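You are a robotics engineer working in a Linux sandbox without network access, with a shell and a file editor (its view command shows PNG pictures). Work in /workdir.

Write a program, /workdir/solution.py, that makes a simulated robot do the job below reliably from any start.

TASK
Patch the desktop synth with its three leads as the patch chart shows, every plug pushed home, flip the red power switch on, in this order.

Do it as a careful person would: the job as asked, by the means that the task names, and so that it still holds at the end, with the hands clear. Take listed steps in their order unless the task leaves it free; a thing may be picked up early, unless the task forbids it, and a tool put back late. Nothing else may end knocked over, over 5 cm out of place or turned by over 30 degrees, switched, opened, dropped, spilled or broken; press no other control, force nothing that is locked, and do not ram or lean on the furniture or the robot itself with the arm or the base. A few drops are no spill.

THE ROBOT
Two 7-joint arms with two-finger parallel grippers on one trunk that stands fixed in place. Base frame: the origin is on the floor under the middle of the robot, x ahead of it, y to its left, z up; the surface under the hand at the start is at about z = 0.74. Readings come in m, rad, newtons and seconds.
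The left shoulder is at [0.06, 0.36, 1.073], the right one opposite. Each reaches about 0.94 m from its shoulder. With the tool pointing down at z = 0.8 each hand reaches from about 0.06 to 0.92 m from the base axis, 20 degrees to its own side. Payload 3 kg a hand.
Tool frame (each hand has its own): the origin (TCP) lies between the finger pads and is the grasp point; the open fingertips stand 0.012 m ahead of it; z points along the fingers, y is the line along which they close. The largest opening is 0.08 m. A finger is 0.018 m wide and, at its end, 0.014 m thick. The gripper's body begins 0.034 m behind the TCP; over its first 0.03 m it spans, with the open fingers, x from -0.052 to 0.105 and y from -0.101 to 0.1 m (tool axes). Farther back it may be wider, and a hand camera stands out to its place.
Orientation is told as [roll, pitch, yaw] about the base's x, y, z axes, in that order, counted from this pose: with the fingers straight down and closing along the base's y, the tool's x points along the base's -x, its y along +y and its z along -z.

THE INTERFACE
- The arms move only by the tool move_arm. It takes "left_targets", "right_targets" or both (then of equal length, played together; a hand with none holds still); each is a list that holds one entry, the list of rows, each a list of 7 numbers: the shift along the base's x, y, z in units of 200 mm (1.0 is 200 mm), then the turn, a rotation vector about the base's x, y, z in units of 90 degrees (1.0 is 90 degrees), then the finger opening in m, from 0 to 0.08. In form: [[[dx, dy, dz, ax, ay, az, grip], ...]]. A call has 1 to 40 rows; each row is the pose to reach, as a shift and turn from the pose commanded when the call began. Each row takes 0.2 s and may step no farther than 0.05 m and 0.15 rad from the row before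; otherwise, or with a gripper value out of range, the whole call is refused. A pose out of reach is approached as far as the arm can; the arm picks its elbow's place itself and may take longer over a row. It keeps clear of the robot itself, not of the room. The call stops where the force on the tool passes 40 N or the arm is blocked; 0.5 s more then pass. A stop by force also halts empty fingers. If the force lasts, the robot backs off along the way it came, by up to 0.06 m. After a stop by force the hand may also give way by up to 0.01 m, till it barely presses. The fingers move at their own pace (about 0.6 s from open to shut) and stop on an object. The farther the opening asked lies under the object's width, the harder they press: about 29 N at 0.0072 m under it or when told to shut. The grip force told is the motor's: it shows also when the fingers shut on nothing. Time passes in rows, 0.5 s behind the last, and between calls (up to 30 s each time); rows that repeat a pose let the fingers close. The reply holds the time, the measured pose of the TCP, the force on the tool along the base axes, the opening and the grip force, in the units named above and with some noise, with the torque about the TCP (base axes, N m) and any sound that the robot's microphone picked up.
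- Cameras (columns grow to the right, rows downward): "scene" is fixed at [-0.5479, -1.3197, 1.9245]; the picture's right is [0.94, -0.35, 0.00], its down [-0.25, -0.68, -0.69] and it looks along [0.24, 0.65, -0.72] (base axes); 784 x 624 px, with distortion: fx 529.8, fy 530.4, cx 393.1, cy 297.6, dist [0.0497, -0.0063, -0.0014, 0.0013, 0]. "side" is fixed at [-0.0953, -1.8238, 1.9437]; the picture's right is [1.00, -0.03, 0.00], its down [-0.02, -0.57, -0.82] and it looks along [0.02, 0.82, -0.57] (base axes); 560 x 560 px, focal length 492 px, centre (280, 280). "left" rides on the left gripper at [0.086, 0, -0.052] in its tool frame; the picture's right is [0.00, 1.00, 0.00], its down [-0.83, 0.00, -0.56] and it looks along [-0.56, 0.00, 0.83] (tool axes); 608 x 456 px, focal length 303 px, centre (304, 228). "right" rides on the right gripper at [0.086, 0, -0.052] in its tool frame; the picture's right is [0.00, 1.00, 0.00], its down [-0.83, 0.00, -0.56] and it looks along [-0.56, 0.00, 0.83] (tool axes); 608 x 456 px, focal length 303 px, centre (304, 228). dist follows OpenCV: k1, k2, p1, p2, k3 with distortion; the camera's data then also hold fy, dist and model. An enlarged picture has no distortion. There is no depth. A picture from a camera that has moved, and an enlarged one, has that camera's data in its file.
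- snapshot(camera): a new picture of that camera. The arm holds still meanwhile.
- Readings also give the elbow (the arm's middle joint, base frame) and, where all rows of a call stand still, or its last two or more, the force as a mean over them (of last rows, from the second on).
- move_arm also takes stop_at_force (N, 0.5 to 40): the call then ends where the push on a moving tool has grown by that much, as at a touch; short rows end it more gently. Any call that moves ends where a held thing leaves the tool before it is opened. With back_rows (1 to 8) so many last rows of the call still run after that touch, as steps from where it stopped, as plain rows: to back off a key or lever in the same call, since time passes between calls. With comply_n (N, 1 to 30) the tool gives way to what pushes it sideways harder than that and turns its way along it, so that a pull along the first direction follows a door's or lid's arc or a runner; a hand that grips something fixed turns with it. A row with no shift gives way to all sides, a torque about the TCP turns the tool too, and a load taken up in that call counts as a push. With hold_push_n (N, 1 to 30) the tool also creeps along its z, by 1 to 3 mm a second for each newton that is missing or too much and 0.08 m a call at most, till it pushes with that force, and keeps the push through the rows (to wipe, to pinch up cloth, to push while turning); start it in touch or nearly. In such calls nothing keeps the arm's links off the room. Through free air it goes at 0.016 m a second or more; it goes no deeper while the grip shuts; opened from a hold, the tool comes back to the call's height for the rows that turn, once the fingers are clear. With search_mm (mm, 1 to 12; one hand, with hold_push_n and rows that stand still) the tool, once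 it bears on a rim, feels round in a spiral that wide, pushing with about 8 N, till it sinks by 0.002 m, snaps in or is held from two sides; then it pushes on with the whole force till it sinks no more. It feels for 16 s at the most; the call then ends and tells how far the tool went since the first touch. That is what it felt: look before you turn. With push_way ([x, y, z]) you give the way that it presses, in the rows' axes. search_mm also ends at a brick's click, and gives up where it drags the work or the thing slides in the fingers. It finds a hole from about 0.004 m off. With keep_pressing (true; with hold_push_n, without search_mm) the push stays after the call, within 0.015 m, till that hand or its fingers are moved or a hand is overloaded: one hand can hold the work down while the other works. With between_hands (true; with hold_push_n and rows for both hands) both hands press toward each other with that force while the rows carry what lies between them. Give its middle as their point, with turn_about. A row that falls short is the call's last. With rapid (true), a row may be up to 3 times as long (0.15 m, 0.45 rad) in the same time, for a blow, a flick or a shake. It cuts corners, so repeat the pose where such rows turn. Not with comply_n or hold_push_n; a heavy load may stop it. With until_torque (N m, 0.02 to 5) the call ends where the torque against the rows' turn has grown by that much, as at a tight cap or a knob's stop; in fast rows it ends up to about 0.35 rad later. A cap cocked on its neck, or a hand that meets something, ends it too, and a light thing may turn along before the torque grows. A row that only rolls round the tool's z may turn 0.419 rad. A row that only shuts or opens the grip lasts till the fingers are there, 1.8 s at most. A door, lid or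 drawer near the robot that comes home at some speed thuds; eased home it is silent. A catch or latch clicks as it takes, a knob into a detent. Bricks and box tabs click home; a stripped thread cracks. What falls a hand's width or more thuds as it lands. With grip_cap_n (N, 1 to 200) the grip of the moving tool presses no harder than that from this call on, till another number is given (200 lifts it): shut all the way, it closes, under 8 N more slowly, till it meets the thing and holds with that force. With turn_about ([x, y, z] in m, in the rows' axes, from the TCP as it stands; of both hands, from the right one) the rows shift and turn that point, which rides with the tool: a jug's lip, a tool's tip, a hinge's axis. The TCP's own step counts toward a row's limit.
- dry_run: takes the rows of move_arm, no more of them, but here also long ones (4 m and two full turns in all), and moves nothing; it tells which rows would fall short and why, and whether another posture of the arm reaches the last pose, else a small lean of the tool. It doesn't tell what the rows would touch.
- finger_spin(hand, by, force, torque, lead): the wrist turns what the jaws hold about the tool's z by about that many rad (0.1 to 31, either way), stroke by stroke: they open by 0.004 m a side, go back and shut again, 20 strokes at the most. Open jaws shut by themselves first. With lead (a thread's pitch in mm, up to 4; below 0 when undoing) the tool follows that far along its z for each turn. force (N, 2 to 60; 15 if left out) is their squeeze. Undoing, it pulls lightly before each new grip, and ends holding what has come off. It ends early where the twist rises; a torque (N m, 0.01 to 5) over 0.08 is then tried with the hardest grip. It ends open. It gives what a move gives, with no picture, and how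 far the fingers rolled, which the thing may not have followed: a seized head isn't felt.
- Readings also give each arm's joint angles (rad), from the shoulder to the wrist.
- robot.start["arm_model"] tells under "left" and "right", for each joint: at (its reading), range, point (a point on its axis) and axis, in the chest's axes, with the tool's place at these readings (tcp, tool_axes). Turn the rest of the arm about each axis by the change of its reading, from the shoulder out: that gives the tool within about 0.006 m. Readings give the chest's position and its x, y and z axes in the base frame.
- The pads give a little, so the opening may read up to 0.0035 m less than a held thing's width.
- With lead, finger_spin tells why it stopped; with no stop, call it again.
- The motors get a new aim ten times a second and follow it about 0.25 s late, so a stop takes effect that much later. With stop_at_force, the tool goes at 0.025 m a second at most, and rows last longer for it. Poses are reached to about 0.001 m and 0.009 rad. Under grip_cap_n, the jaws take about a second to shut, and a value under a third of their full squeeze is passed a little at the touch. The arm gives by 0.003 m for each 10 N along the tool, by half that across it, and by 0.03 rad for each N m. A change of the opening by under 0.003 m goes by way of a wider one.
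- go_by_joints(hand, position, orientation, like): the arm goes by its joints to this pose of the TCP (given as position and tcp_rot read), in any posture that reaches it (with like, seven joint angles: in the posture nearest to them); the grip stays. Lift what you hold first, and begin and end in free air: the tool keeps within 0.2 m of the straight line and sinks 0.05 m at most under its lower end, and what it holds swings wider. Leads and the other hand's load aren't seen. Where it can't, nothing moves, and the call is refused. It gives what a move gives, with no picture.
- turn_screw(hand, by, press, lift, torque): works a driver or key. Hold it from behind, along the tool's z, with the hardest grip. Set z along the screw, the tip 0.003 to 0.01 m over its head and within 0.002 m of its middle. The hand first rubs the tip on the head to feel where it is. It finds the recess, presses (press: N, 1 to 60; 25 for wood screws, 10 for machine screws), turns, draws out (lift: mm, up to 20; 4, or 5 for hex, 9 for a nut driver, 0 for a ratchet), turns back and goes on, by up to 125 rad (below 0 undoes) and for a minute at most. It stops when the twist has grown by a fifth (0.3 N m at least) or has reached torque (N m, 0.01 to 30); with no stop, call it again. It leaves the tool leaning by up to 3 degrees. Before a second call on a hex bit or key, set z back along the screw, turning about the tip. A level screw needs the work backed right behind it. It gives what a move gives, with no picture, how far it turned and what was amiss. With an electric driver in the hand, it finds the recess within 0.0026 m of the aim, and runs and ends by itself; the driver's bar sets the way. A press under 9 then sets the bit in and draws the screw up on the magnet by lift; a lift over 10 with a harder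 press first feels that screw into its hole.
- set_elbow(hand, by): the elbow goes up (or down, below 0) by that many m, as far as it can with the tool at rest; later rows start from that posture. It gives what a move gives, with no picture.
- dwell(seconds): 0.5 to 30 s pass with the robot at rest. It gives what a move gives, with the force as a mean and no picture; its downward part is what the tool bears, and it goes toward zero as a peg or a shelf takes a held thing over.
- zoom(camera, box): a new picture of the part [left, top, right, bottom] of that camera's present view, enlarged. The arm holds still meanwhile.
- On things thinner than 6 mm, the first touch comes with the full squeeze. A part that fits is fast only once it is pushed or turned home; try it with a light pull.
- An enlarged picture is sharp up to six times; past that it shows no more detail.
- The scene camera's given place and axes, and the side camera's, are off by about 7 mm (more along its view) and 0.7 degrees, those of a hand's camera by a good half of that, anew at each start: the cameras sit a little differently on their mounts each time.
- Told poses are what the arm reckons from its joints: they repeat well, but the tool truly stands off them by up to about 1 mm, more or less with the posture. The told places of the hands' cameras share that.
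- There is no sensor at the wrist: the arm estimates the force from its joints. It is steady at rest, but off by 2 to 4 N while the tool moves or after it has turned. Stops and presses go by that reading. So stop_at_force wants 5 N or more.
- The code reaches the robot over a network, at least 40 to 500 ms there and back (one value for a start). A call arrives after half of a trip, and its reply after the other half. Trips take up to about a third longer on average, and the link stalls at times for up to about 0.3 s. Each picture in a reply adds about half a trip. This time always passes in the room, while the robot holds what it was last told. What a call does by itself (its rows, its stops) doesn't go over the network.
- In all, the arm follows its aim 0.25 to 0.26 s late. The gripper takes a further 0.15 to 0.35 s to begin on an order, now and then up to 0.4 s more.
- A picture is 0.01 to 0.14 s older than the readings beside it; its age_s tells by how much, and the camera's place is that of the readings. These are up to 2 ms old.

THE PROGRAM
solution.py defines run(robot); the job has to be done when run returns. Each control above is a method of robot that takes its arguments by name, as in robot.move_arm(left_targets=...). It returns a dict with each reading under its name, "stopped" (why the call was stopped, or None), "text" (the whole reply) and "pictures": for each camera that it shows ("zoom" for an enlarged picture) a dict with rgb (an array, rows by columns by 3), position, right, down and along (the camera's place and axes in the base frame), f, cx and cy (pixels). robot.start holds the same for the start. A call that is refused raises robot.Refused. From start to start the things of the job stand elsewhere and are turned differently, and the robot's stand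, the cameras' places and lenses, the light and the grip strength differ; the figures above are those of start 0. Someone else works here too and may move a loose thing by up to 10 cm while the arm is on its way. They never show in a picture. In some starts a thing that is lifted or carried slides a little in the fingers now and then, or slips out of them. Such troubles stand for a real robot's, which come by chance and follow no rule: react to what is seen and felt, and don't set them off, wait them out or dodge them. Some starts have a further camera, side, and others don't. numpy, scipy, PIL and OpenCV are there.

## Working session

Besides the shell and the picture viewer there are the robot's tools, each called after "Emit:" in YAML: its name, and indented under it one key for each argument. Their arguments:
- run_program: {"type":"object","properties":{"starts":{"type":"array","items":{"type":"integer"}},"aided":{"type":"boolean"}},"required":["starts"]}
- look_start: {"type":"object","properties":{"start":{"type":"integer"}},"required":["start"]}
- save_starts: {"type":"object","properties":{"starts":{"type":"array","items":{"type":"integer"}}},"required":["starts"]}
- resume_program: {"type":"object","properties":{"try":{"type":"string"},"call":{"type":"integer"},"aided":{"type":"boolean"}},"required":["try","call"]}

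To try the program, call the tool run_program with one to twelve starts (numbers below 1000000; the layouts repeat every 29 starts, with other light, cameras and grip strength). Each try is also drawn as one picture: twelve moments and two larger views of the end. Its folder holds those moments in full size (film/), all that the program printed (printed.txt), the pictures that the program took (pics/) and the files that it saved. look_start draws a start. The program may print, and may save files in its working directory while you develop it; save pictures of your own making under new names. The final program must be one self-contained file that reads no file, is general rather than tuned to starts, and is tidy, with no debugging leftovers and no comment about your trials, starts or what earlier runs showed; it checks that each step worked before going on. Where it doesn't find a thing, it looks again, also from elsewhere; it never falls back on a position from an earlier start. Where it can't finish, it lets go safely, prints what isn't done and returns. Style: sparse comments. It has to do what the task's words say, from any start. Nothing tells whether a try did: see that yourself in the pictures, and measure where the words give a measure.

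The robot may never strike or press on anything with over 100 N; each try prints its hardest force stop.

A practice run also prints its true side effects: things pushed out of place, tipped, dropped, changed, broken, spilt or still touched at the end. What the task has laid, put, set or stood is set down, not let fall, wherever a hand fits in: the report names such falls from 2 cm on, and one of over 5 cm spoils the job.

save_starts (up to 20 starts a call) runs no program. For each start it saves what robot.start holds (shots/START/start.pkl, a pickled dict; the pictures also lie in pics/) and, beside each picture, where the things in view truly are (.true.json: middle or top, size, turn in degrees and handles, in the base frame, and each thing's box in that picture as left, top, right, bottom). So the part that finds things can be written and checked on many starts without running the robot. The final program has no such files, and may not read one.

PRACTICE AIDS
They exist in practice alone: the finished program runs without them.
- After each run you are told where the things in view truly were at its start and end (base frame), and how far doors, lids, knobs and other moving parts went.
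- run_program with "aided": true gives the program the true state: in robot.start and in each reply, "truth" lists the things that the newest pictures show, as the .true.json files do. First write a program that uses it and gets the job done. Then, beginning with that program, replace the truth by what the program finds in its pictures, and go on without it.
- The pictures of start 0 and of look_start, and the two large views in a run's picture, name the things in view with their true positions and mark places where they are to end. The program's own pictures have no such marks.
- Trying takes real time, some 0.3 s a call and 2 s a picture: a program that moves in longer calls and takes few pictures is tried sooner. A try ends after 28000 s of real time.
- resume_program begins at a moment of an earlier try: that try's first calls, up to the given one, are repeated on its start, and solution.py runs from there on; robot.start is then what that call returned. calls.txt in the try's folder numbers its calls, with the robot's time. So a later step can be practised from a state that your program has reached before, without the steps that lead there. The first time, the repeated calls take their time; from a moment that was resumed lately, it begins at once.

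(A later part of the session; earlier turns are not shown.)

```bash
cd /workdir && wc -l dev/*.py && cat dev/act.py
```

```text
    901 dev/act.py
    603 dev/act_008.py
    661 dev/act_009.py
    741 dev/act_012.py
    770 dev/act_013.py
    773 dev/act_015.py
    793 dev/act_018.py
    837 dev/act_022.py
    855 dev/act_027.py
    866 dev/act_032.py
    865 dev/act_033.py
    883 dev/act_035.py
    891 dev/act_036.py
    895 dev/act_037.py
    901 dev/act_045.py
     52 dev/base0.py
     22 dev/e1.py
     28 dev/e2.py
     16 dev/e3.py
     24 dev/e4.py
     61 dev/e5.py
     18 dev/e6.py
     28 dev/f1.py
      6 dev/f2.py
     13 dev/fault.py
   1826 dev/final_037.py
   1832 dev/final_045.py
   1773 dev/final_a.py
     17 dev/h1.py
     67 dev/hook.py
     26 dev/j1.py
     26 dev/j2.py
     27 dev/j3.py
     24 dev/j4.py
     16 dev/j5.py
      8 dev/j6.py
     13 dev/j7.py
     16 dev/j8.py
     31 dev/k1.py
     32 dev/k2.py
     21 dev/k3.py
     26 dev/k4.py
     20 dev/lib.py
     28 dev/m1.py
     48 dev/m2.py
     23 dev/m3.py
     12 dev/n1.py
     22 dev/n2.py
     12 dev/n3.py
     11 dev/n4.py
     11 dev/n5.py
      4 dev/r.py
     18 dev/resume.py
    254 dev/rig.py
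     99 dev/room.py
    578 dev/see.py
    577 dev/see_036.py
    459 dev/see_v1.py
     18 dev/stop.py
     25 dev/t1.py
     34 dev/t2.py
     23 dev/t3.py
     13 dev/t4.py
     15 dev/t5.py
     12 dev/t6.py
     18 dev/t7.py
     10 dev/t8.py
     16 dev/t9.py
     25 dev/x1.py
  20669 total


GRIP_BACK = 0.011
TRAVEL_HEIGHT, HANG_HEIGHT = 0.22, 0.38
OVERVIEWS = ((0.56, 0.22), (0.47, 0.16), (0.62, 0.3))
GENTLY = {"step": 0.005, "angle": 0.06, "stop_at_force": 13}
CREEP = {"step": 0.0015, "stop_at_force": 8}


class Setback(Exception):
    """A step didn't work."""


class Tangle(Exception):
    """A hand can't leave without dragging a lead along."""


class Grasp:
    """A way to take a plug or a stretch of cable off the bench."""

    def __init__(self, hand, rod, skew, lean, slack, by_pin=False):
        self.hand, self.rod, self.skew, self.lean = hand, rod, skew, lean
        self.is_plug = isinstance(rod, Plug)
        self.along, self.thickness = 0.0, CABLE
        if self.is_plug:
            self.along, self.thickness = ((BARREL + PIN) / 2, 2 * PIN_RADIUS) if by_pin else (-GRIP_BACK, 2 * BARREL_RADIUS)
        self.opening = self.thickness / abs(np.cos(skew)) + 0.021 * abs(np.tan(skew)) + slack
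        self.pose = self.pose_at(rod.at(self.along), heading(rod.axis) + skew, rod.rise)
        self.risk = 0.0
        self.cost = (abs(np.sin(skew)) * 3 + (0.015 - slack) * 40 + 0.1 * (hand == "left")
                     + 2 * max(0, twist(hand, self.pose) - 0.7) + 10 * max(0, abs(stretch(hand, self.pose) - 0.74) - 0.21))

    def pose_at(self, spot, yaw, rise=0.0):
        fingertips = 0.012 * np.cos(self.lean) + 0.0095 * abs(np.sin(self.lean)) + (0.0007 if self.is_plug else 0.0002)
        return hand_pose([*spot[:2], BENCH + fingertips + max(0, rise - 0.005)], yaw, self.lean)

    def mouth(self):
        """Points on the bench between the open fingertips."""
        points = self.pose.to_base([[0, y, 0.012] for y in np.arange(-self.opening / 2, self.opening / 2, 0.001)])
        points[:, 2] = BENCH + BARREL_RADIUS + self.rod.rise
        return points


class Lead:
    """What a view shows of a lead: its loose plugs and its cable."""

    def __init__(self, view, colour, seated, relief):
        self.view, self.colour = view, colour
        self.plugs = [plug for plug in find_plugs(view, colour, seated) if relief.is_open(plug.centre)][:2 - len(seated)]
        self.cable = [rod for rod in find_cable(view, colour) if relief.is_open(rod.centre)
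                      and all(np.linalg.norm(rod.centre - plug.centre) > 0.035 for plug in self.plugs)]

    def side_of(self, plug):
        """1 if the lead curls round to this plug's left, else -1."""
        rest = [other.at(-0.1) for other in self.plugs if other is not plug] or [rod.centre for rod in self.cable + [plug]]
        return 1 if (np.mean(rest, axis=0) - plug.centre) @ np.cross(UP, plug.axis) > 0 else -1

    def plug_of(self, rod):
        """The plug that a part of the lead runs to."""
        return min(self.plugs, key=lambda plug: np.linalg.norm(plug.at(np.arange(0, -0.12, -0.004)) - rod.centre, axis=1).min())

    def parting(self, plug):
        """The way across this plug that leads off the other one, and whether the two lie too close for the fingers."""
        across = np.cross(plug.axis, UP)
        for other in self.plugs:
            if other is not plug:
                offset = plug.centre - other.centre
                return across * np.sign(offset @ across), np.linalg.norm(offset) < 0.036
        return across * self.side_of(plug), False

    def is_covered(self, plug):
        """Whether lifting this plug might scoop up a cable."""
        return any(is_crossed(self.view, self.colour, Plug(plug.at(ahead) + rise * UP, plug.axis))
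                   for ahead, rise in ((0, 0), (0.008, 0), (0.008, 0.012)))

    def underfoot(self, grasp):
        """The share of the fingertips that would come down on some lead."""
        tips = grasp.pose.to_base([[x, way * (grasp.opening / 2 + y), 0.012] for x in np.linspace(-0.009, 0.009, 7)
                                   for y in np.linspace(0, 0.014, 6) for way in (1, -1)])
        tips[:, 2] = BENCH + 0.003 + grasp.rod.rise
        return sum((self.view.sample(self.view.mask(colour), tips) > 0.5).mean() for colour in COLOURS)

    def is_shared(self, grasp):
        """Whether another lead would come between the jaws too."""
        return any(self.view.sample(self.view.mask(colour), grasp.mouth()).sum() > 2 for colour in set(COLOURS) - {self.colour})

    def takes_both(self, grasp):
        """Whether one more of this lead's plugs would come between the jaws."""
        return any(np.linalg.norm(plug.at(np.arange(-0.015, 0.045, 0.002))[:, None] - grasp.mouth(), axis=2).min() < 0.004
                   for plug in self.plugs if plug is not grasp.rod)


class Job:
    def __init__(self, robot):
        self.arms = Arms(robot)
        self.synth = self.chart = self.relief = self.views = None
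        self.plugged = {}
        self.gaps = {}
        self.snapped = set()
        self.pushes = dict.fromkeys(JACKS, 0)
        self.pinches = {}
        self.tilts = dict.fromkeys(COLOURS, 0)
        self.held = None
        self.misses = []
        self.viewpoint = 0
        self.powered = False

    def work(self):
        self.attempt(self.study_chart)
        for hand in SIDE:
            self.attempt(self.calibrate, hand)
        for _ in range(24):
            jack, colour = self.open_patches()[0]
            if jack in self.plugged:
                self.attempt(self.press_home, jack, tries=5)
            else:
                self.attempt(self.patch, jack, colour, tries=8)
            if not self.open_patches():
                self.attempt(self.check_plugs)
            if not self.open_patches():
                self.attempt(self.switch_on)
                return

    def attempt(self, step, *arguments, tries=4):
        self.misses = []
        for self.viewpoint in range(tries):
            try:
                return step(*arguments)
            except Setback:
                self.put_down()
                if self.viewpoint == tries - 1:
                    raise

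    def patches(self):
        """Jacks and their colours. The lower row goes first, as the gripper needs the room above it."""
        order = ["LFO OUT", "AMP OUT", "OSC OUT", "FILTER OUT", "FILTER CUTOFF", "AMP IN", "FILTER IN", "LFO RATE", "OSC PITCH"]
        return [(jack, colour) for jack in order for colour in COLOURS if jack in self.chart[colour]]

    def open_patches(self):
        return [(jack, colour) for jack, colour in self.patches() if not self.is_home(jack)]

    def undone(self):
        if self.chart is None:
            return ["all three leads", "the power switch"]
        plugs = [f"the {colour} plug in {jack}" for jack, colour in self.open_patches()]
        return plugs + ["the power switch"] * (not self.powered)

    # Getting about

    def facing(self, place, yaw=0.0, lean=LEAN, roll=0.0):
        return hand_pose(self.synth.to_base(place), heading(self.synth.R[:, 0]) + yaw, lean, roll)

    def above(self, pose, height=TRAVEL_HEIGHT):
        return pose.shifted(UP * max(0, BENCH + height - pose.p[2]))

    def fly(self, hand, pose, grip, then=(), settle=0):
        """Take one hand to a pose in free air, ready for the waypoints to follow, and the other out of its way."""
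        arms, idle = self.arms, OTHER[hand]
        path = [self.above(arms.aim[hand]), pose]
        aside = [self.above(arms.aim[idle]), hand_pose([0.42, 0.55 * SIDE[idle], BENCH + 0.36])]
        arms.prepare(hand, [*path, *then])
        arms.grip[hand] = grip
        if not arms.move_together({hand: path, idle: aside}, settle=settle):
            raise Setback("the way is blocked")

    def lower(self, hand, pose, settle=0):
        if not self.arms.move(hand, pose, settle=settle, **GENTLY):
            raise Setback("the hand met something")

    def lookout(self, hand, viewpoint):
        x, y = OVERVIEWS[viewpoint % len(OVERVIEWS)]
        if len(self.plugged) >= len(COLOURS):
            x = np.clip(x + self.synth.p[0] - 0.77, 0.36, 0.62)
        return hand_pose([x, y * SIDE[hand], BENCH + 0.38], lean=-0.175)

    def clear_hands(self, viewpoint=0):
        arms = self.arms
        low = {hand: [self.above(pose)] for hand, pose in arms.aim.items() if pose.p[2] < BENCH + TRAVEL_HEIGHT - 0.01}
        if low:
            arms.move_together(low, step=0.025)
        arms.grip = dict.fromkeys(SIDE, 0.08)
        lookouts = {hand: self.lookout(hand, viewpoint) for hand in SIDE}
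        for hand in SIDE:
            arms.prepare(hand, [lookouts[hand]], gain=1.5)
        arrived = arms.move_together({hand: [lookouts[hand]] for hand in SIDE}, settle=2)
        for hand in sorted(SIDE, key=lambda hand: arms.aim[hand].p[1] * SIDE[hand]):
            if not arrived or np.abs(arms.joints(hand)[[2, 4]]).max() > 1.0:
                arms.go_by_joints(hand, lookouts[hand], arms.chain[hand].rest)
                arms.move(hand, lookouts[hand], settle=2)

    # Looking

    def survey(self):
        for viewpoint in range(self.viewpoint, self.viewpoint + len(OVERVIEWS)):
            self.clear_hands(viewpoint)
            self.views = [self.arms.look(hand) for hand in SIDE]
            if self.locate_synth(self.views):
                self.relief = Relief(self.views, self.synth, self.plugged)
                return
        raise Setback("the synth isn't in sight")

    def locate_synth(self, views):
        """Find the synth; tells whether its jacks confirm the place, in these views or in enlarged ones."""
        guesses = list(guess_synth(views))
        if sum(sees_plug(view, self.synth, *plug) for view in views for plug in self.plugged.items()) > 5:
            guesses.insert(0, self.synth)
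        if not guesses:
            return False
        panel = guesses[0].to_base(list(JACKS.values()))
        synth = confirm_guess(views, guesses, self.plugged) or confirm_guess(
            [self.arms.look_closely(view.hand, panel, 0.18) for view in views], guesses, self.plugged)
        self.synth = synth or self.synth
        return synth is not None

    def follow_synth(self, view, reach):
        """Update the synth's pose if the view confirms it."""
        synth, count = track_synth(view, self.synth, reach, self.plugged)
        if count:
            self.synth = track_synth(view, synth, 0.003, self.plugged)[0]
        return count > 0

    def study_chart(self):
        self.survey()
        hand = list(SIDE)[self.viewpoint % 2]
        place = [-0.05 - 0.03 * self.viewpoint, 0, 0.36]
        self.fly(hand, within_reach(hand, self.facing(place, lean=np.radians(25))), 0.08, settle=2)
        self.chart = read_chart(self.arms.look(hand), self.synth)
        if self.chart is None:
            raise Setback("the chart can't be read")

    def calibrate(self, hand):
        if self.viewpoint:
            self.survey()
        side, back = SIDE[hand], 0.01 * self.viewpoint
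        views = []
        for place, yaw, lean in (([-0.05, 0, 0.17], 0, 0), ([-0.07, 0.09 * side, 0.17], -0.6 * side, 0.4)):
            self.fly(hand, within_reach(hand, self.facing(np.subtract(place, [back, 0, 0]), yaw, lean)), 0.08, settle=3)
            views.append(self.arms.look(hand))
        if not any(sees_switch(views[-1], self.synth.shifted(rise * UP), 0.02) for rise in (0, 0.007, -0.007)):
            raise Setback("the synth has moved")
        low = self.facing([-0.07 - back, 0, 0.09])
        self.arms.move(hand, self.above(low, 0.17))
        self.lower(hand, low, settle=3)
        views.append(self.arms.look(hand))
        fit = calibrate(views, self.synth)
        if fit is None:
            raise Setback("the jacks don't show clearly")
        self.synth, self.arms.mount[hand] = fit

    def anchor(self, colour):
        return next((jack for jack, plug in self.plugged.items() if plug == colour), None)

    def spots_of(self, colour):
        grid = bench_grid(0.002, 0.004)
        spots = np.concatenate([grid[view.sample(view.mask(colour), grid) > 0.5] for view in self.views])
        return spots[self.relief.is_open(spots)]

    def inspect(self, colour):
        spots = self.spots_of(colour)[::3]
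        if len(spots) < 10:
            raise Setback(f"the {colour} lead isn't in sight")
        near = np.linalg.norm(spots[:, None] - spots, axis=2) < 0.2
        middle = spots[near[near.sum(1).argmax()]].mean(0)
        spots = spots[np.linalg.norm(spots - middle, axis=1) < (0.42 if self.anchor(colour) else 0.3)]
        seated = [seated_plug(self.synth, jack) for jack, plug in self.plugged.items() if plug == colour]
        leads = []
        for hand in sorted(SIDE, key=lambda hand: -SIDE[hand] * middle[1]):
            leads.append(Lead(self.arms.look_closely(hand, spots, 0.2), colour, seated, self.relief))
            if len(leads[-1].plugs) + len(seated) == 2:
                break
        lead = max(leads, key=lambda lead: len(lead.plugs))
        if seated and self.viewpoint:
            # An end that has slipped may hang on the other leads' loops.
            other = next(view for view in self.views if view.hand != lead.view.hand)
            for rod in lead.plugs + lead.cable:
                perch(lead.view, other, colour, rod)
        return lead

    def check_plugs(self):
        """Measure from above which plugs are home; a doubtful one is looked at by both hands."""
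        gaps, present = dict.fromkeys(self.plugged, np.inf), set()
        for hand in sorted(SIDE, key=lambda hand: -SIDE[hand] * self.synth.to_base([0, -0.08, 0])[1]):
            self.survey()
            place = [-0.07, 0.03 if hand == "left" else -0.05, 0.2]
            self.fly(hand, within_reach(hand, self.facing(place, lean=-0.1)), 0.08, settle=3)
            view = self.arms.look_closely(hand, self.synth.to_base([-0.02, 0, 0.055]), 0.18)
< truncated lines 357-685 >
... if possible."""
        anchor, crowd = self.anchor(colour), self.crowd(colour)
        here = self.synth.to_local(start.p)[1]
        middle, side = (JACKS[anchor][1], self.roomy_side(anchor)) if anchor else (np.clip(here, -0.15, 0.15), 0)
        options = []
        for back, aside, share in itertools.product((0.12, 0.15, 0.18), (-0.12, -0.09, -0.06, 0.06, 0.09, 0.12),
                                                    (1, 0.5, 0) if grasp.is_plug else (0,)):
            wanted = heading(self.synth.R[:, 0]) + 4 * aside * abs(side)
            yaw = yaw_of(start) + share * (wanted - heading(direction(yaw_of(start) - grasp.skew)))
            pose = grasp.pose_at(self.synth.to_base([-back - 0.04 * (1 - share), middle + aside, 0]), yaw)
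            crowding = crowd[self.relief.cells(Rod(pose.p, direction(yaw - grasp.skew)).at(np.linspace(-0.03, 0.06, 10)))].mean()
            cost = abs(middle + aside - here) + back + 0.3 * crowding - 1.2 * aside * side + (aside * side < 0) - 0.2 * share
            options.append((cost + 2 * (not self.is_free(self.relief, grasp.hand, pose)) + 9 * (abs(yaw) > 2.8), pose))
        return min(options, key=lambda option: option[0])[1]

    def way_to(self, goal, start):
        """Just above the leads: first back from the synth, then across."""
        start, inward = self.above(start, 0.11 if set(self.plugged) & set(INPUTS) else 0.055), self.synth.R[:, 0]
        return [start, start.shifted(inward * min(0, (goal.p - start.p) @ inward)), self.above(goal, start.p[2] - BENCH)]

    def put_down(self, goal=None):
        if self.held is None:
            return
        arms, (grasp, colour) = self.arms, self.held
        hand, start = grasp.hand, arms.aim[grasp.hand]
        if goal is None:
            goal = self.resting_place(grasp, colour, start)
            self.misses.append((hand, goal))
        arms.ease(hand, *self.way_to(goal, start))
        goal = arms.aim[hand].shifted(UP * (goal.p[2] + 0.002 - arms.aim[hand].p[2]))
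        beside = goal.shifted(np.copysign(0.05, goal.to_local(start.p)[1]) * goal.R[:, 1])
        if not self.touch_down(hand, goal) and not self.anchor(colour) and self.is_free(self.relief, hand, beside):
            # The plug has come down on the lead's other one.
            arms.ease(hand, self.above(goal, 0.035), self.above(beside, 0.035))
            self.touch_down(hand, beside)
        self.let_go(hand)

    def touch_down(self, hand, pose):
        """Creep the last bit down to the bench; tells whether the hand got there."""
        if self.arms.move(hand, pose.shifted(0.016 * UP), **GENTLY):
            self.arms.move(hand, pose, **CREEP)
        return self.arms.pose(hand).p[2] < pose.p[2] + 0.005

    # Plugging in

    def bring(self, grasp, jack, lead):
        arms, hand = self.arms, grasp.hand
        way_out = self.way_out(grasp, lead)
        outward, approach = self.route(grasp, grasp.pose.shifted(sum(way_out)), jack, lead)
        self.pick(grasp, lead, outward + approach + [self.facing(JACKS[jack] + [-0.025, 0, 0.008], lean=grasp.lean)])
        for shift in way_out:
            arms.ease(hand, arms.aim[hand].shifted(shift))
            self.check_hold()
        for waypoint in outward:
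            self.check_haul(arms.ease(hand, waypoint))
        self.check_haul(arms.move(hand, *approach, step=0.01, angle=0.1, settle=2))

    def way_out(self, grasp, lead):
        """A plug that lies under a cable is first drawn back along the bench."""
        for distance in (0.05, 0.035, 0.02) if lead.is_covered(grasp.rod) else ():
            shifts = [0.004 * UP, -distance * direction(yaw_of(grasp.pose))]
            if self.is_free(self.relief, grasp.hand, grasp.pose.shifted(sum(shifts))):
                return shifts
        return []

    def route(self, grasp, start, jack, lead):
        """The way from the bench to the air before a jack: the part on which the lead may catch, and the rest."""
        hand, goal = grasp.hand, JACKS[jack][1]
        x, y, _ = self.synth.to_local(start.p)
        inward = self.synth.R[:, 0]
        arrival = self.facing([-0.1, goal, 0.15])
        if self.anchor(lead.colour):
            back = start.shifted(inward * np.clip(-0.09 - x, -0.04, 0))
            return [back.shifted(UP * 0.02), eased(hand, self.above(back, 0.14)), arrival], [arrival]
        lifted = self.above(start, 0.055)
        back = eased(hand, lifted.shifted(inward * min(-0.01, -0.13 - x) + 0.018 * UP))
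        landing = self.landing(jack, lead.side_of(grasp.rod))
        crossing = any(min(y, landing) < JACKS[other][1] < max(y, landing) for other in self.plugged)
        # Over other leads the free end has to hang clear.
        height = HANG_HEIGHT if crossing else 0.16
        over = [within_reach(hand, self.facing([-0.14, across, height], lean=CARRY_LEAN)) for across in (y, landing)]
        return [lifted, back, *over], [within_reach(hand, self.facing([-0.11, landing, min(height, 0.25)])), arrival]

    def landing(self, jack, side):
        """From where along the panel to come to a jack, so that the free end stays behind to its side."""
        for offset in (0.06, 0.04, 0.02) if self.plugged else (0.09,):
            place = JACKS[jack][1] + side * offset
            free_end = self.synth.to_base([[x, place + side * 0.09, 0] for x in np.arange(-0.18, -0.03, 0.02)])
            if side == self.roomy_side(jack) and not self.relief.height(free_end).any():
                return place
        return JACKS[jack][1]

    def measure(self, jack, watch, lift):
        """The held plug as the other hand sees it from the side, or None."""
        arms, (grasp, colour) = self.arms, self.held
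        hand, watcher = grasp.hand, OTHER[grasp.hand]
        hold = self.facing(JACKS[jack] + [-0.08, 0, 0.009 + lift], lean=grasp.lean)
        self.check_haul(arms.move_together({hand: [hold], watcher: [watch]}, settle=3, **GENTLY))
        self.follow_synth(arms.look(hand), 0.006)
        pose = arms.pose(hand)
        axis = pose.R @ [-np.cos(grasp.lean), 0, np.sin(grasp.lean)]
        guess = Plug(pose.p + GRIP_BACK * axis - 0.007 * UP, axis)
        theirs = track_synth(arms.look(watcher), self.synth, 0.006, self.plugged)[0]
        view = arms.look_closely(watcher, guess.at(0.01), 0.06)
        plug, score = fit_held_plug(view, colour, guess)
        if self.viewpoint < 4 and (is_crossed(view, colour, plug) or is_doubled(view, colour, plug)):
            raise Setback(f"something lies on the {colour} plug")
        disagreement = self.synth.to_base(JACKS[jack]) - theirs.to_base(JACKS[jack])
        trusted = score > 0.9 and np.linalg.norm(disagreement) < 0.004
        return Plug(plug.centre + UP * disagreement[2], plug.axis) if trusted else None

    def watch_pose(self, hand, jack):
        """Where the other hand watches a jack from, and how far above the jack it then looks."""
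        side = -SIDE[hand]
        for lift in np.arange(0.02, 0.16, 0.01):
            pose = self.facing(JACKS[jack] + [-0.09, 0.19 * side, 0.075 + lift], -side * np.pi / 2)
            if min(self.relief.clearance(pose, 0.08)) > 0.012:
                break
        return within_reach(OTHER[hand], pose), lift

    def confirm_synth(self, hand):
        """Make sure, with a plug in hand, that the synth still stands where it did."""
        arms, watcher, before = self.arms, OTHER[hand], self.synth
        view = arms.look(hand)
        landmarks = [sees_plug(view, self.synth, *plug) for plug in self.plugged.items()]
        if (any(landmarks) or sees_switch(view, self.synth, 0.012)) and self.follow_synth(view, 0.012):
            return
        side = SIDE[watcher]
        arms.move(watcher, within_reach(watcher, self.facing([-0.1, 0.34 * side, 0.36], -side, 0.4)), grip=0.08, settle=2)
        view = arms.look(watcher)
        if sees_switch(view, self.synth, 0.006):
            return
        if not self.locate_synth([view]):
            raise Setback("the synth isn't in sight")
        self.relief = Relief(self.views, self.synth, self.plugged)
        if np.dot(gap(before, self.synth), [1, 0.15]) > 0.012:
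            raise Setback("the synth has moved")

    def insert(self, grasp, jack, colour):
        arms, hand, watcher = self.arms, grasp.hand, OTHER[grasp.hand]
        self.confirm_synth(hand)
        watch, lift = self.watch_pose(hand, jack)
        arms.prepare(watcher, [self.above(watch), watch], gain=0.3)
        arms.move(watcher, self.above(watch), grip=0.08)
        for aside in (0, 0.002, -0.002):
            plug = self.measure(jack, watch, lift)
            if plug is None:
                continue
            mouth = self.mouth_pose(arms.pose(hand), plug, jack).shifted(aside * self.synth.R[:, 1])
            if self.enter(hand, jack, mouth):
                self.plugged[jack] = colour
                self.push(hand, jack, mouth.shifted(PIN * self.synth.R[:, 0]))
                return
        raise Setback(f"the {colour} plug doesn't go into {jack}")

    def mouth_pose(self, pose, plug, jack):
        """The hand's pose that sets the pin's tip squarely at the jack's mouth."""
        inward = self.synth.R[:, 0]
        relief = Relief(self.views, self.synth, set(self.plugged) - {jack})
        for depth, roll in itertools.product((PIN - 0.008, PIN / 2), np.radians([0, 12, -12, 22, -22])):
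            axes = turn(inward * roll) @ turn(np.cross(plug.axis, inward)) @ pose.R
            mouth = Pose(self.synth.to_base(JACKS[jack]) - axes @ pose.to_local(plug.tip), axes)
            if relief.clearance(mouth.shifted(depth * inward), 2 * BARREL_RADIUS)[0] > 0:
                return mouth
        raise Setback(f"no room for the hand at {jack}")

    def enter(self, hand, jack, mouth):
        arms, inward = self.arms, self.synth.R[:, 0]
        before = self.synth.to_base(JACKS[jack])
        self.check_haul(arms.move(hand, mouth.shifted(-0.008 * inward), settle=3, **GENTLY))
        arms.move(hand, mouth.shifted(-0.006 * inward), mouth.shifted(0.013 * inward), **CREEP)
        self.check_hold()
        self.follow_synth(arms.look(OTHER[hand]), 0.015)
        if (arms.pose(hand).p - mouth.p + before - self.synth.to_base(JACKS[jack])) @ inward > 0.007:
            return True
        self.check_haul(arms.move(hand, mouth.shifted(-0.012 * inward), step=0.005))
        return False

    def push(self, hand, jack, home):
        """Push a little farther each time, as the arm gives, till the plug snaps in; then leave it."""
        arms, inward = self.arms, self.synth.R[:, 0]
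        arms.heard, self.gaps[jack] = "", PIN / 4
        self.pushes[jack] += 1
        self.snapped.discard(jack)
        for _ in range(2):
            if arms.move(hand, home.shifted(-0.004 * inward), step=0.002, stop_at_force=10):
                break
            # A fresh grip lets a binding plug line itself up.
            arms.set_grip(hand, 0.018)
            arms.set_grip(hand, 0.0)
        for beyond in (0.0045, 0.007, 0.0095):
            arms.move(hand, home.shifted(beyond * inward), step=0.002, stop_at_force=16, settle=1)
            if "snap" in arms.heard:
                self.snapped.add(jack)
                self.gaps[jack] = 0
                break
        self.leave(hand)

    def leave(self, hand):
        arms = self.arms
        arms.move(hand, arms.pose(hand))
        self.held = None
        arms.set_grip(hand, 0.021)
        arms.ease(hand, arms.aim[hand].shifted(0.04 * UP - 0.014 * self.synth.R[:, 0]))
        self.withdraw(hand)

    def press_home(self, jack):
        """Push in a plug that stands out of its jack; pull it out if it only hangs there or if pushing keeps failing."""
        self.check_plugs()
        if jack not in self.plugged or self.is_home(jack):
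            return
        plug, inward = seated_plug(self.synth, jack, self.gaps[jack]), self.synth.R[:, 0]
        mouth = self.mouth_pose(hand_pose(plug.at(-GRIP_BACK) + 0.007 * UP, heading(inward), LEAN), plug, jack)
        hold = mouth.shifted((PIN - self.gaps[jack]) * inward)
        hand = min(SIDE, key=lambda hand: stretch(hand, hold))
        if self.take_hold(hand, hold) == 0 and self.pushes[jack] < 3:
            self.push(hand, jack, mouth.shifted(PIN * inward))
            return
        self.held = Grasp(hand, plug, 0, LEAN, 0.007), self.plugged[jack]
        self.arms.move(hand, mouth.shifted(-0.03 * inward), step=0.002, stop_at_force=20)
        self.pushes[jack] = 0
        if self.arms.reply["stopped"]:
            self.leave(hand)
        else:
            self.arms.ease(hand, mouth.shifted(-0.09 * inward))
            self.put_down()
        self.check_plugs()

    def take_hold(self, hand, pose):
        """Grip a plug that sticks in a jack; tells how far it droops."""
        self.clear_hands()
        self.fly(hand, self.above(pose.shifted(-0.02 * self.synth.R[:, 0]), 0.17), 0.021, [pose])
        self.lower(hand, pose.shifted(0.025 * UP), settle=2)
        for droop in (0, 0.01, 0.02):
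            self.lower(hand, pose.shifted(-droop * UP))
            self.arms.set_grip(hand, 0.0)
            if self.arms.width(hand) > 0.009:
                return droop
            self.arms.set_grip(hand, 0.021)
        self.leave(hand)
        raise Setback("the plug isn't in the fingers")

    # Switching on

    def switch_on(self):
        """Press the far end of the rocker with shut fingers; the lamp behind it shows whether that worked."""
        arms = self.arms
        self.survey()
        hand = min(SIDE, key=lambda hand: stretch(hand, self.over_switch(0)))
        self.fly(hand, self.over_switch(0.1), 0.08, [self.over_switch(0)], settle=3)
        if self.check_lamp(hand):
            return
        arms.set_grip(hand, 0.0)
        self.lower(hand, self.over_switch(0.04), settle=3)
        arms.heard = ""
        for height in np.arange(0.019, 0.008, -0.0015):
            if not arms.move(hand, self.over_switch(height), **CREEP) or "click" in arms.heard:
                break
        arms.move(hand, self.over_switch(0.05), step=0.01)
        arms.move(hand, self.over_switch(0.1), grip=0.08, settle=3)
        if not self.check_lamp(hand):
            raise Setback("the lamp stays dark")

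    def over_switch(self, height):
        return self.facing(SWITCH + [0.012, 0, height], lean=0.4)

    def check_lamp(self, hand):
        view = self.arms.look_closely(hand, self.synth.to_base((SWITCH + LAMP) / 2), 0.06)
        if not sees_switch(view, self.synth, 0.006):
            raise Setback("the synth has moved")
        self.powered = lamp_is_lit(view, self.synth)
        return self.powered


def run(robot):
    job = Job(robot)
    try:
        try:
            job.work()
        except (Setback, robot.Refused) as problem:
            print("Stopped:", problem)
            job.put_down()
        job.clear_hands()
    except Tangle as problem:
        print("Stopped:", problem)
    if job.undone():
        print("Not done:", ", ".join(job.undone()))
```

```bash
cd /workdir && sed -n 268,612p dev/act.py
```

```text
            leads.append(Lead(self.arms.look_closely(hand, spots, 0.2), colour, seated, self.relief))
            if len(leads[-1].plugs) + len(seated) == 2:
                break
        lead = max(leads, key=lambda lead: len(lead.plugs))
        if seated and self.viewpoint:
            # An end that has slipped may hang on the other leads' loops.
            other = next(view for view in self.views if view.hand != lead.view.hand)
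            for rod in lead.plugs + lead.cable:
                perch(lead.view, other, colour, rod)
        return lead

    def check_plugs(self):
        """Measure from above which plugs are home; a doubtful one is looked at by both hands."""
        gaps, present = dict.fromkeys(self.plugged, np.inf), set()
        for hand in sorted(SIDE, key=lambda hand: -SIDE[hand] * self.synth.to_base([0, -0.08, 0])[1]):
            self.survey()
            place = [-0.07, 0.03 if hand == "left" else -0.05, 0.2]
            self.fly(hand, within_reach(hand, self.facing(place, lean=-0.1)), 0.08, settle=3)
            view = self.arms.look_closely(hand, self.synth.to_base([-0.02, 0, 0.055]), 0.18)
            self.follow_synth(view, 0.006)
            for jack, colour in self.plugged.items():
                gaps[jack] = min(gaps[jack], standing_out(view, self.synth, jack, colour))
                if gaps[jack] < PIN:
                    self.gaps[jack] = gaps[jack]
                if gaps[jack] < PIN or sees_plug(view, self.synth, jack, colour):
                    present.add(jack)
            if max(gaps.values(), default=0) < PIN and all(map(self.is_home, self.plugged)):
                break
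        self.plugged = {jack: colour for jack, colour in self.plugged.items() if jack in present}

    def is_home(self, jack):
        """A plug counts as home once it has snapped in, or shows no gap after several firm pushes."""
        if jack not in self.plugged:
            return False
        return self.gaps[jack] < 0.0025 if jack in self.snapped else self.gaps[jack] < 0.001 and self.pushes[jack] > 2

    # Picking up

    def patch(self, jack, colour):
        for moves in range(6):
            self.survey()
            stray = self.stray_lead(jack, colour) if moves + self.viewpoint < 2 else None
            if stray:
                self.fetch(stray, stray.plugs, jack)
                continue
            lead = self.inspect(colour)
            if not lead.plugs and self.viewpoint == 0:
                raise Setback(f"no {colour} plug is in sight")
            self.pinches[colour] = self.pinch(lead) or self.pinches.get(colour)
            if self.pinches[colour]:
                self.free(lead, self.pinches[colour])
                del self.pinches[colour]
                continue
            plugs = self.wanted_plugs(lead, jack) if max(moves - 1, self.viewpoint) < 2 else lead.plugs
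            grasp = self.best_grasp(self.plug_grasps(plugs, jack), lead)
            if grasp is None or (grasp.risk > 0.9 and moves == 0 and self.viewpoint % 3 < 2):
                self.fetch(lead, plugs, jack)
                continue
            self.bring(grasp, jack, lead)
            self.insert(grasp, jack, colour)
            return
        raise Setback(f"the {colour} plug can't be got at")

    def stray_lead(self, jack, colour):
        """Another lead whose free end would be trapped under this plug, or by the loop that it closes."""
        for root, other in reversed(self.plugged.items()):
            if other == colour or list(self.plugged.values()).count(other) > 1:
                continue
            lead = self.inspect(other)
            for plug in lead.plugs:
                ends = self.synth.to_local([plug.centre, plug.tip])
                if self.anchor(colour):
                    trapped = np.any((ends - JACKS[root])[:, 1] * self.roomy_side(root) < 0)
                else:
                    trapped = np.all(np.abs(ends[0] - JACKS[jack])[:2] < [0.08, 0.055])
                if trapped:
                    return lead
        return None

    def pinch(self, lead):
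        """The side on which the synth stands on a loose lead, which then shows in two pieces or lacks a plug; else None."""
        grid = bench_grid(0.002, 0.002)
        away = off_synth(self.synth, grid)
        cable = (lead.view.sample(lead.view.mask(lead.colour), grid) > 0.3) & (away > -0.004)
        for plug in lead.plugs:
            cable[self.relief.cells(plug.at(np.arange(0, -0.034, -0.001)))] = True
        _, labels, stats, _ = cv2.connectedComponentsWithStats(cv2.dilate(cable.astype(np.uint8), disc(1)))
        touching = cable & (away < 0.005) & (stats[labels, cv2.CC_STAT_AREA] > 60)
        swallowed = self.tilts[lead.colour] > 0 and len(lead.plugs) < 2
        if self.anchor(lead.colour) or len(np.unique(labels[touching])) + swallowed < 2:
            return None
        return "left" if self.synth.to_local(grid[touching].mean(0))[1] > 0 else "right"

    def free(self, lead, hand):
        """Draw a lead out from under the synth while the other hand tilts the synth onto its rear feet."""
        arms, helper, side = self.arms, OTHER[hand], SIDE[hand]
        inward, outward = self.synth.R[:, 0], side * self.synth.R[:, 1]
        grasp, ready = self.hold_for_freeing(lead, hand, inward, outward)
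        goal = ready.shifted(-inward * min(0.13, ready.p[0] - 0.4))
        self.pick(grasp, lead, [ready, goal])
        self.check_haul(arms.ease(hand, *self.way_to(ready, grasp.pose), ready))
        touch = self.facing([-0.015, -0.02 * side, SYNTH_HEIGHT - 0.006], lean=0.6, roll=0.45 * side)
        before = touch.shifted(-0.015 * inward)
        aloft = within_reach(helper, self.above(before.shifted(-0.05 * outward)))
        arms.prepare(helper, [aloft, before, touch])
        arms.move(helper, aloft, grip=0.0)
        self.lower(helper, before, settle=2)
        self.tilts[lead.colour] += 1
        if arms.move(helper, touch, touch.shifted(0.018 * inward + 0.016 * UP), step=0.002, stop_at_force=22):
            arms.ease(hand, goal)
        arms.move(helper, touch, before, step=0.002)
        arms.move(helper, aloft, step=0.02)
        self.put_down(grasp.pose_at(arms.aim[hand].p, yaw_of(grasp.pose)))

    def hold_for_freeing(self, lead, hand, inward, outward):
        """How to take a trapped lead, and where to hold it slack and out of the other hand's way."""
        corner = self.synth.p + SYNTH_HALF_WIDTH * outward
        outermost = sorted(lead.plugs, key=lambda plug: plug.centre @ outward)[-1:]
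        grasps = self.any_grasps([rod for rod in self.handles(lead) if np.linalg.norm(rod.centre - corner) < 0.19], outermost)
        grasp = self.best_grasp([grasp for grasp in grasps if grasp.hand == hand and grasp.along <= 0], lead)
        if grasp is None or self.tilts[lead.colour] > 3:
            raise Setback(f"the {lead.colour} lead is stuck under the synth")
        length = np.linalg.norm(grasp.pose.p - corner)
        places = [hand_pose(corner + share * length * (np.sin(angle) * outward - np.cos(angle) * inward) + 0.025 * UP,
                            yaw_of(grasp.pose), 0.1) for share in (0.8, 0.95) for angle in (0.55, 0.8, 0.3, 1.1, 0)]
        return grasp, next((place for place in places if self.is_free(self.relief, hand, place)), self.above(grasp.pose, 0.025))

    def roomy_side(self, jack):
        """The side of a jack where a lead's free end is least in the way."""
        offsets = [JACKS[other][1] - JACKS[jack][1] for other, _ in self.patches() if other in OUTPUTS and other != jack]
        return -np.sign(min(offsets, key=abs))

    def wanted_plugs(self, lead, jack):
        return [plug for plug in lead.plugs if lead.side_of(plug) == self.roomy_side(jack)] or lead.plugs

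    def holders(self, jack):
        return [hand for hand in SIDE if reaches(hand, self.facing(JACKS[jack] + [-0.015, 0, 0], lean=0.45))]

    def plug_grasps(self, plugs, jack, skews=(0, 10, -10, 20, -20, 30, -30), slacks=(0.015, 0.007)):
        leans = [LEAN] if jack in OUTPUTS else [LEAN, np.radians(18)]
        for hand, plug, skew, lean, slack in itertools.product(self.holders(jack), plugs, skews, leans, slacks):
            grasp = Grasp(hand, plug, np.radians(skew), lean, slack)
            grasp.cost += LEAN - lean
            yield grasp

    def handles(self, lead):
        """The parts that a lead can be dragged by; of a seated lead, only its free end."""
        if not self.anchor(lead.colour):
            return lead.plugs + lead.cable
        if not lead.plugs:
            root = self.synth.to_base(JACKS[self.anchor(lead.colour)])
            return [rod for rod in lead.cable if rod.rise > 0.025 and abs((rod.centre - root) @ self.synth.R[:, 1]) > 0.07]
        return lead.plugs + [rod for rod in lead.cable for plug in lead.plugs
                             if np.linalg.norm(rod.centre - plug.at(-0.055)) < 0.02]

    @staticmethod
    def any_grasps(rods, plugs):
        for rod in rods:
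            remoteness = min((np.linalg.norm(rod.centre - plug.centre) for plug in plugs), default=0)
            holds = [(skew, False) for skew in (0, 25, -25, 50, -50)]
            if isinstance(rod, Plug):
                holds = [(skew, False) for skew in (0, 15, -15, 30, -30)] + [(0, True)]
            for hand, (skew, by_pin), flip, lean in itertools.product(SIDE, holds, (0, 180), (0.1, LEAN)):
                grasp = Grasp(hand, rod, np.radians(skew + flip), lean, 0.011 if by_pin else 0.015, by_pin)
                grasp.cost += 5 * remoteness + 0.5 * lean + 0.3 * (not grasp.is_plug)
                yield grasp

    def best_grasp(self, grasps, lead):
        best, best_cost, reliefs = None, np.inf, {}
        for grasp in sorted(grasps, key=lambda grasp: grasp.cost):
            if grasp.cost > best_cost:
                break
            if not reaches(grasp.hand, grasp.pose) or lead.takes_both(grasp):
                continue
            others = tuple(plug for plug in lead.plugs if plug is not grasp.rod)
            if others not in reliefs:
                reliefs[others] = self.relief.with_plugs(others)
            solid, cables = reliefs[others].clearance(grasp.pose, grasp.opening)
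            hemmed_in = grasp.along < 0 and lead.parting(grasp.rod)[1]
            grasp.risk = 50 * max(0, -cables) + 4 * lead.underfoot(grasp) + lead.is_shared(grasp) + self.repeats(grasp) + hemmed_in
            grasp.cost += grasp.risk
            if solid > -0.001 and grasp.cost < best_cost and self.has_room(grasp):
                best, best_cost = grasp, grasp.cost
        return best

    def repeats(self, grasp):
        """How often this grasp has missed; a miss on the same spot at another angle counts half."""
        gaps = [gap(pose, grasp.pose) for hand, pose in self.misses if hand == grasp.hand]
        return sum(1 if distance + 0.1 * angle < 0.015 else 0.5 for distance, angle in gaps if distance < 0.015)

    def has_room(self, grasp):
        """Whether the wrist stays clear of things, and a plug too as the jaws turn it square."""
        reach = BARREL + PIN - grasp.along
        squared = grasp.pose.p + reach * np.sign(np.cos(grasp.skew)) * direction(yaw_of(grasp.pose))
        if grasp.is_plug and abs(np.sin(grasp.skew)) > 0.1 and self.relief.height(squared) > 0:
            return False
        return self.relief.headroom(self.arms.housing(grasp.hand, grasp.pose)) > 0

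    def straddle(self, grasp, lead, then):
        """Set the open fingers down on either side of a plug or cable."""
        arms, hand = self.arms, grasp.hand
        self.misses.append((hand, grasp.pose))
        hover, near = eased(hand, self.above(grasp.pose, 0.19)), grasp.pose.shifted(UP * 0.075)
        self.fly(hand, hover, grasp.opening, [near, grasp.pose, *then])
        self.lower(hand, near, settle=2)
        pose = self.aim_again(grasp, lead, arms.look_closely(hand, grasp.rod.centre, 0.09))
        if not (arms.move(hand, pose.shifted(UP * 0.04), **GENTLY) and self.touch_down(hand, pose)):
            self.let_go(hand)
            raise Setback("the hand met something")

    def pick(self, grasp, lead, then):
        arms, hand = self.arms, grasp.hand
        self.straddle(grasp, lead, then)
        for force in (5, 200):
            arms.set_grip(hand, 0.0, grip_cap_n=force)
        if grasp.is_plug and arms.width(hand) > grasp.thickness + 0.0005:
            arms.set_grip(hand, arms.width(hand) + 0.006)
            arms.set_grip(hand, 0.0)
        self.held = grasp, lead.colour
        self.check_hold()

    def aim_again(self, grasp, lead, view):
        """The grasp's pose corrected by a last look from close by."""
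        rod = grasp.rod
        found = (find_plugs if grasp.is_plug else find_cable)(view, lead.colour)
        found = [new for new in found if np.linalg.norm(new.centre - rod.centre) < 0.018 and abs(new.axis @ rod.axis) > 0.8]
        if rod.rise or not found:
            if not rod.rise and view.sample(view.mask(lead.colour), rod.at(np.linspace(-0.012, 0.012, 9))).mean() > 0.4:
                return grasp.pose
            shift = shift_into_sight(lead.view, view, lead.colour, rod, grasp.thickness)
            if shift is None or not self.anchor(lead.colour):
                raise Setback(f"the {lead.colour} lead has moved")
            return grasp.pose_at(grasp.pose.p + shift, yaw_of(grasp.pose), rod.rise + shift[2])
        new = min(found, key=lambda new: np.linalg.norm(new.centre - rod.centre))
        if not grasp.is_plug:
            across = np.cross(UP, new.axis)
            return grasp.pose.shifted(across * ((new.centre - rod.centre) @ across))
        # The two lines of sight meet above the bench if the plug lies on a cable.
        far, near = lead.view.sight(rod.centre), view.sight(new.centre)
        rise = np.clip((new.centre - rod.centre) @ (far - near) / ((far - near) @ (far - near) + 0.05), 0, 0.02)
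        spot = new.centre + near * rise + grasp.along * rod.axis
        return grasp.pose_at(spot, yaw_of(grasp.pose), rise)

    def check_hold(self):
        grasp, colour = self.held
        if self.arms.width(grasp.hand) < grasp.thickness - 0.004:
            self.let_go(grasp.hand)
            raise Setback(f"the {colour} lead isn't in the fingers")

    def check_haul(self, arrived):
        self.check_hold()
        if not arrived:
            raise Setback("the lead is caught")

    def let_go(self, hand):
        """Open and rise a little; the fingers then part wide, as a springy cable can wedge between them."""
        self.held = None
        self.arms.set_grip(hand, max(0.028, self.arms.grip[hand]))
        self.arms.move(hand, self.arms.aim[hand].shifted(UP * 0.014), step=0.005)
        self.arms.set_grip(hand, max(0.04, self.arms.grip[hand]))
        self.withdraw(hand)

    def withdraw(self, hand):
        """Lift the empty hand; a cable that is hooked over a finger is slackened and shaken off."""
        arms, low = self.arms, self.arms.aim[hand]
        slack = self.synth.R[:, 0] * np.clip(-0.1 - self.synth.to_local(low.p)[0], 0, 0.06)
        for aside in (0.025, -0.025, 0.05, -0.05):
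            if arms.ease(hand, eased(hand, self.above(arms.aim[hand]))) or not arms.snagged:
                return
            loose = self.above(low, 0.05).shifted(slack)
            arms.ease(hand, loose, loose.shifted(aside * low.R[:, 1]))
        raise Tangle(f"a cable is hooked on the {hand} hand")

    def fetch(self, lead, plugs, jack):
        """Drag a lead to where one of these plugs can be taken properly, or comb it out if its end is too cramped."""
        options, tolerance = [], 0.5 if self.anchor(lead.colour) and self.viewpoint % 3 == 2 else np.inf
        for focus in [[plug] for plug in lead.plugs] or [[]]:
            grasp = self.best_grasp(self.any_grasps(self.handles(lead), focus), lead)
            if grasp and grasp.risk < tolerance:
                found = plugs and not self.anchor(lead.colour) and self.open_place(grasp, lead, plugs, jack)
                cost, goal = found or (1, self.resting_place(grasp, lead.colour, grasp.pose))
                options.append((cost + 0.1 * grasp.cost, grasp, goal))
        if not options:
            self.comb(lead)
            return
        _, grasp, goal = min(options, key=lambda option: option[0])
        self.pick(grasp, lead, self.way_to(goal, grasp.pose) + [goal])
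        self.put_down(goal)

    def comb(self, lead):
        """Draw a seated lead out from the panel, letting its cable slide between the fingers."""
        rods = [rod for rod in lead.cable if self.synth.to_local(rod.centre)[0] < -0.06]
        grasp = self.best_grasp(self.any_grasps(rods, []), lead)
        if grasp is None:
            raise Setback(f"the {lead.colour} lead can't be got at")
        root = self.synth.to_base(JACKS.get(self.anchor(lead.colour), UP) * [0, 1, 0])
        outward = unit(np.mean([rod.centre for rod in lead.plugs or rods], axis=0) - 0.25 * self.synth.R[:, 0] - root)
        goal = grasp.pose_at(root + 0.27 * outward, yaw_of(grasp.pose)).shifted(0.0015 * UP)
        self.straddle(grasp, lead, [goal])
        self.arms.set_grip(grasp.hand, CABLE + 0.003)
        self.arms.move(grasp.hand, self.arms.aim[grasp.hand].shifted(0.0015 * UP), goal, step=0.004, stop_at_force=8)
        self.let_go(grasp.hand)

    def open_place(self, grasp, lead, plugs, jack):
        """The nearest pose of this grasp that leaves the lead with room around it, after its cost; or None."""
        relief, crowd = self.relief.widened(0.025), self.crowd(lead.colour)
        nearest, pivot = lead.plug_of(grasp.rod), grasp.pose.p
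        plug = nearest if nearest in plugs else plugs[0]
        points = np.array([rod.centre for rod in lead.plugs + lead.cable] + [plug.tip]) - pivot
        lag = 0.4 * np.linalg.norm(plug.centre - grasp.rod.centre)
        shifts = np.array([[x, y, 0] for x in np.arange(-0.4, 0.2, 0.02) for y in np.arange(-0.5, 0.5, 0.02)])
        apart, close = lead.parting(nearest)
        if close:
            shifts = shifts[shifts @ apart > 0.035 + 0.7 * np.linalg.norm(nearest.centre - grasp.rod.centre)]
        options = []
        for angle in np.radians([0, 20, -20, 40, -40] if grasp.is_plug else [0]):
            moved = pivot + shifts[:, None] + points @ turn(UP * angle).T
            free = ((relief.height(moved) == 0).all(1) & (moved[..., 0].min(1) > 0.33) & (pivot[0] + shifts[:, 0] > 0.4 + lag)
                    & (self.synth.to_local(moved)[..., 0].max(1) < -0.02) & (np.linalg.norm(shifts, axis=1) > 0.03))
            crossing = np.clip((0.05 * turn(UP * angle) @ nearest.axis - shifts) @ apart + 0.02, 0, 0.06)
            crowding = sum(share * crowd[relief.cells(moved - (1 - share) * shifts[:, None])].mean(1) for share in (1, 0.7, 0.4))
            costs = np.linalg.norm(shifts, axis=1) + 0.06 * abs(angle) + 2 * crossing + 0.6 * crowding
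            options += [(cost, angle, shift) for cost, shift in zip(costs[free], shifts[free])]
        for cost, angle, shift in sorted(options, key=lambda option: option[0]):
            goal = grasp.pose_at(pivot + shift + lag * unit(shift), yaw_of(grasp.pose) + angle)
            moved = Plug(pivot + shift + turn(UP * angle) @ (plug.centre - pivot), turn(UP * angle) @ plug.axis)
            if plug is not nearest:
                # The far plug follows a sideways pull only by half.
                moved = Plug(plug.centre + shift - apart * np.clip(shift @ apart / 2, 0, 0.08), plug.axis)
            if self.is_free(self.relief, grasp.hand, goal) and any(
                    self.is_free(relief, later.hand, later.pose) and 0.53 < stretch(later.hand, later.pose) < 0.96
                    and twist(later.hand, later.pose) < 0.85 for later in self.plug_grasps([moved], jack, [0], [0.015])):
                return cost, goal
        return None

    @staticmethod
    def is_free(relief, hand, pose):
        return reaches(hand, pose) and min(relief.clearance(pose, 0.025)) > -0.001

    def crowd(self, colour):
        """A map of where the other leads lie."""
        marks = np.zeros(self.relief.heights.shape, np.uint8)
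        for other in set(COLOURS) - {colour}:
            marks[self.relief.cells(self.spots_of(other))] = 1
        return cv2.dilate(marks, disc(8))
```

```bash
cd /workdir && cat sh.py; P=runs/045_start1662/pics; python sh.py a 3 0.75 $P/249_left.png $P/250_right.png $P/251_zoom.png $P/253_zoom.png $P/256_zoom.png $P/267_left.png $P/270_left.png $P/272_zoom.png $P/275_right.png
```

```text
import pickle,sys,cv2,numpy as np
# usage: sh.py out cols scale files...
out,cols,sc=sys.argv[1],int(sys.argv[2]),float(sys.argv[3])
import os
if os.path.exists("v/"+out+".png"): os.remove("v/"+out+".png")
ims=[]
for f in sys.argv[4:]:
    if not os.path.exists(f):
        import glob; f=min(glob.glob(f[:-7]+'*.pkl'),key=lambda g:abs(int(g[-7:-4])-int(f[-7:-4])))
    im=pickle.load(open(f,'rb'))['pic']['rgb'][:,:,::-1] if f.endswith('pkl') else cv2.imread(f)
    if im.shape[:2]==(456,608): im=im[::-1,::-1]
    im=cv2.resize(im,(int(608*sc),int(456*sc)),interpolation=cv2.INTER_AREA if sc<1 else cv2.INTER_CUBIC)
    cv2.putText(im,f.split('/')[-1][:-4],(3,14),0,0.5,(0,255,255),1)
    ims.append(im)
while len(ims)%cols: ims.append(ims[0]*0)
cv2.imwrite('v/'+out+'.png',np.vstack([np.hstack(ims[i:i+cols]) for i in range(0,len(ims),cols)]))
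```

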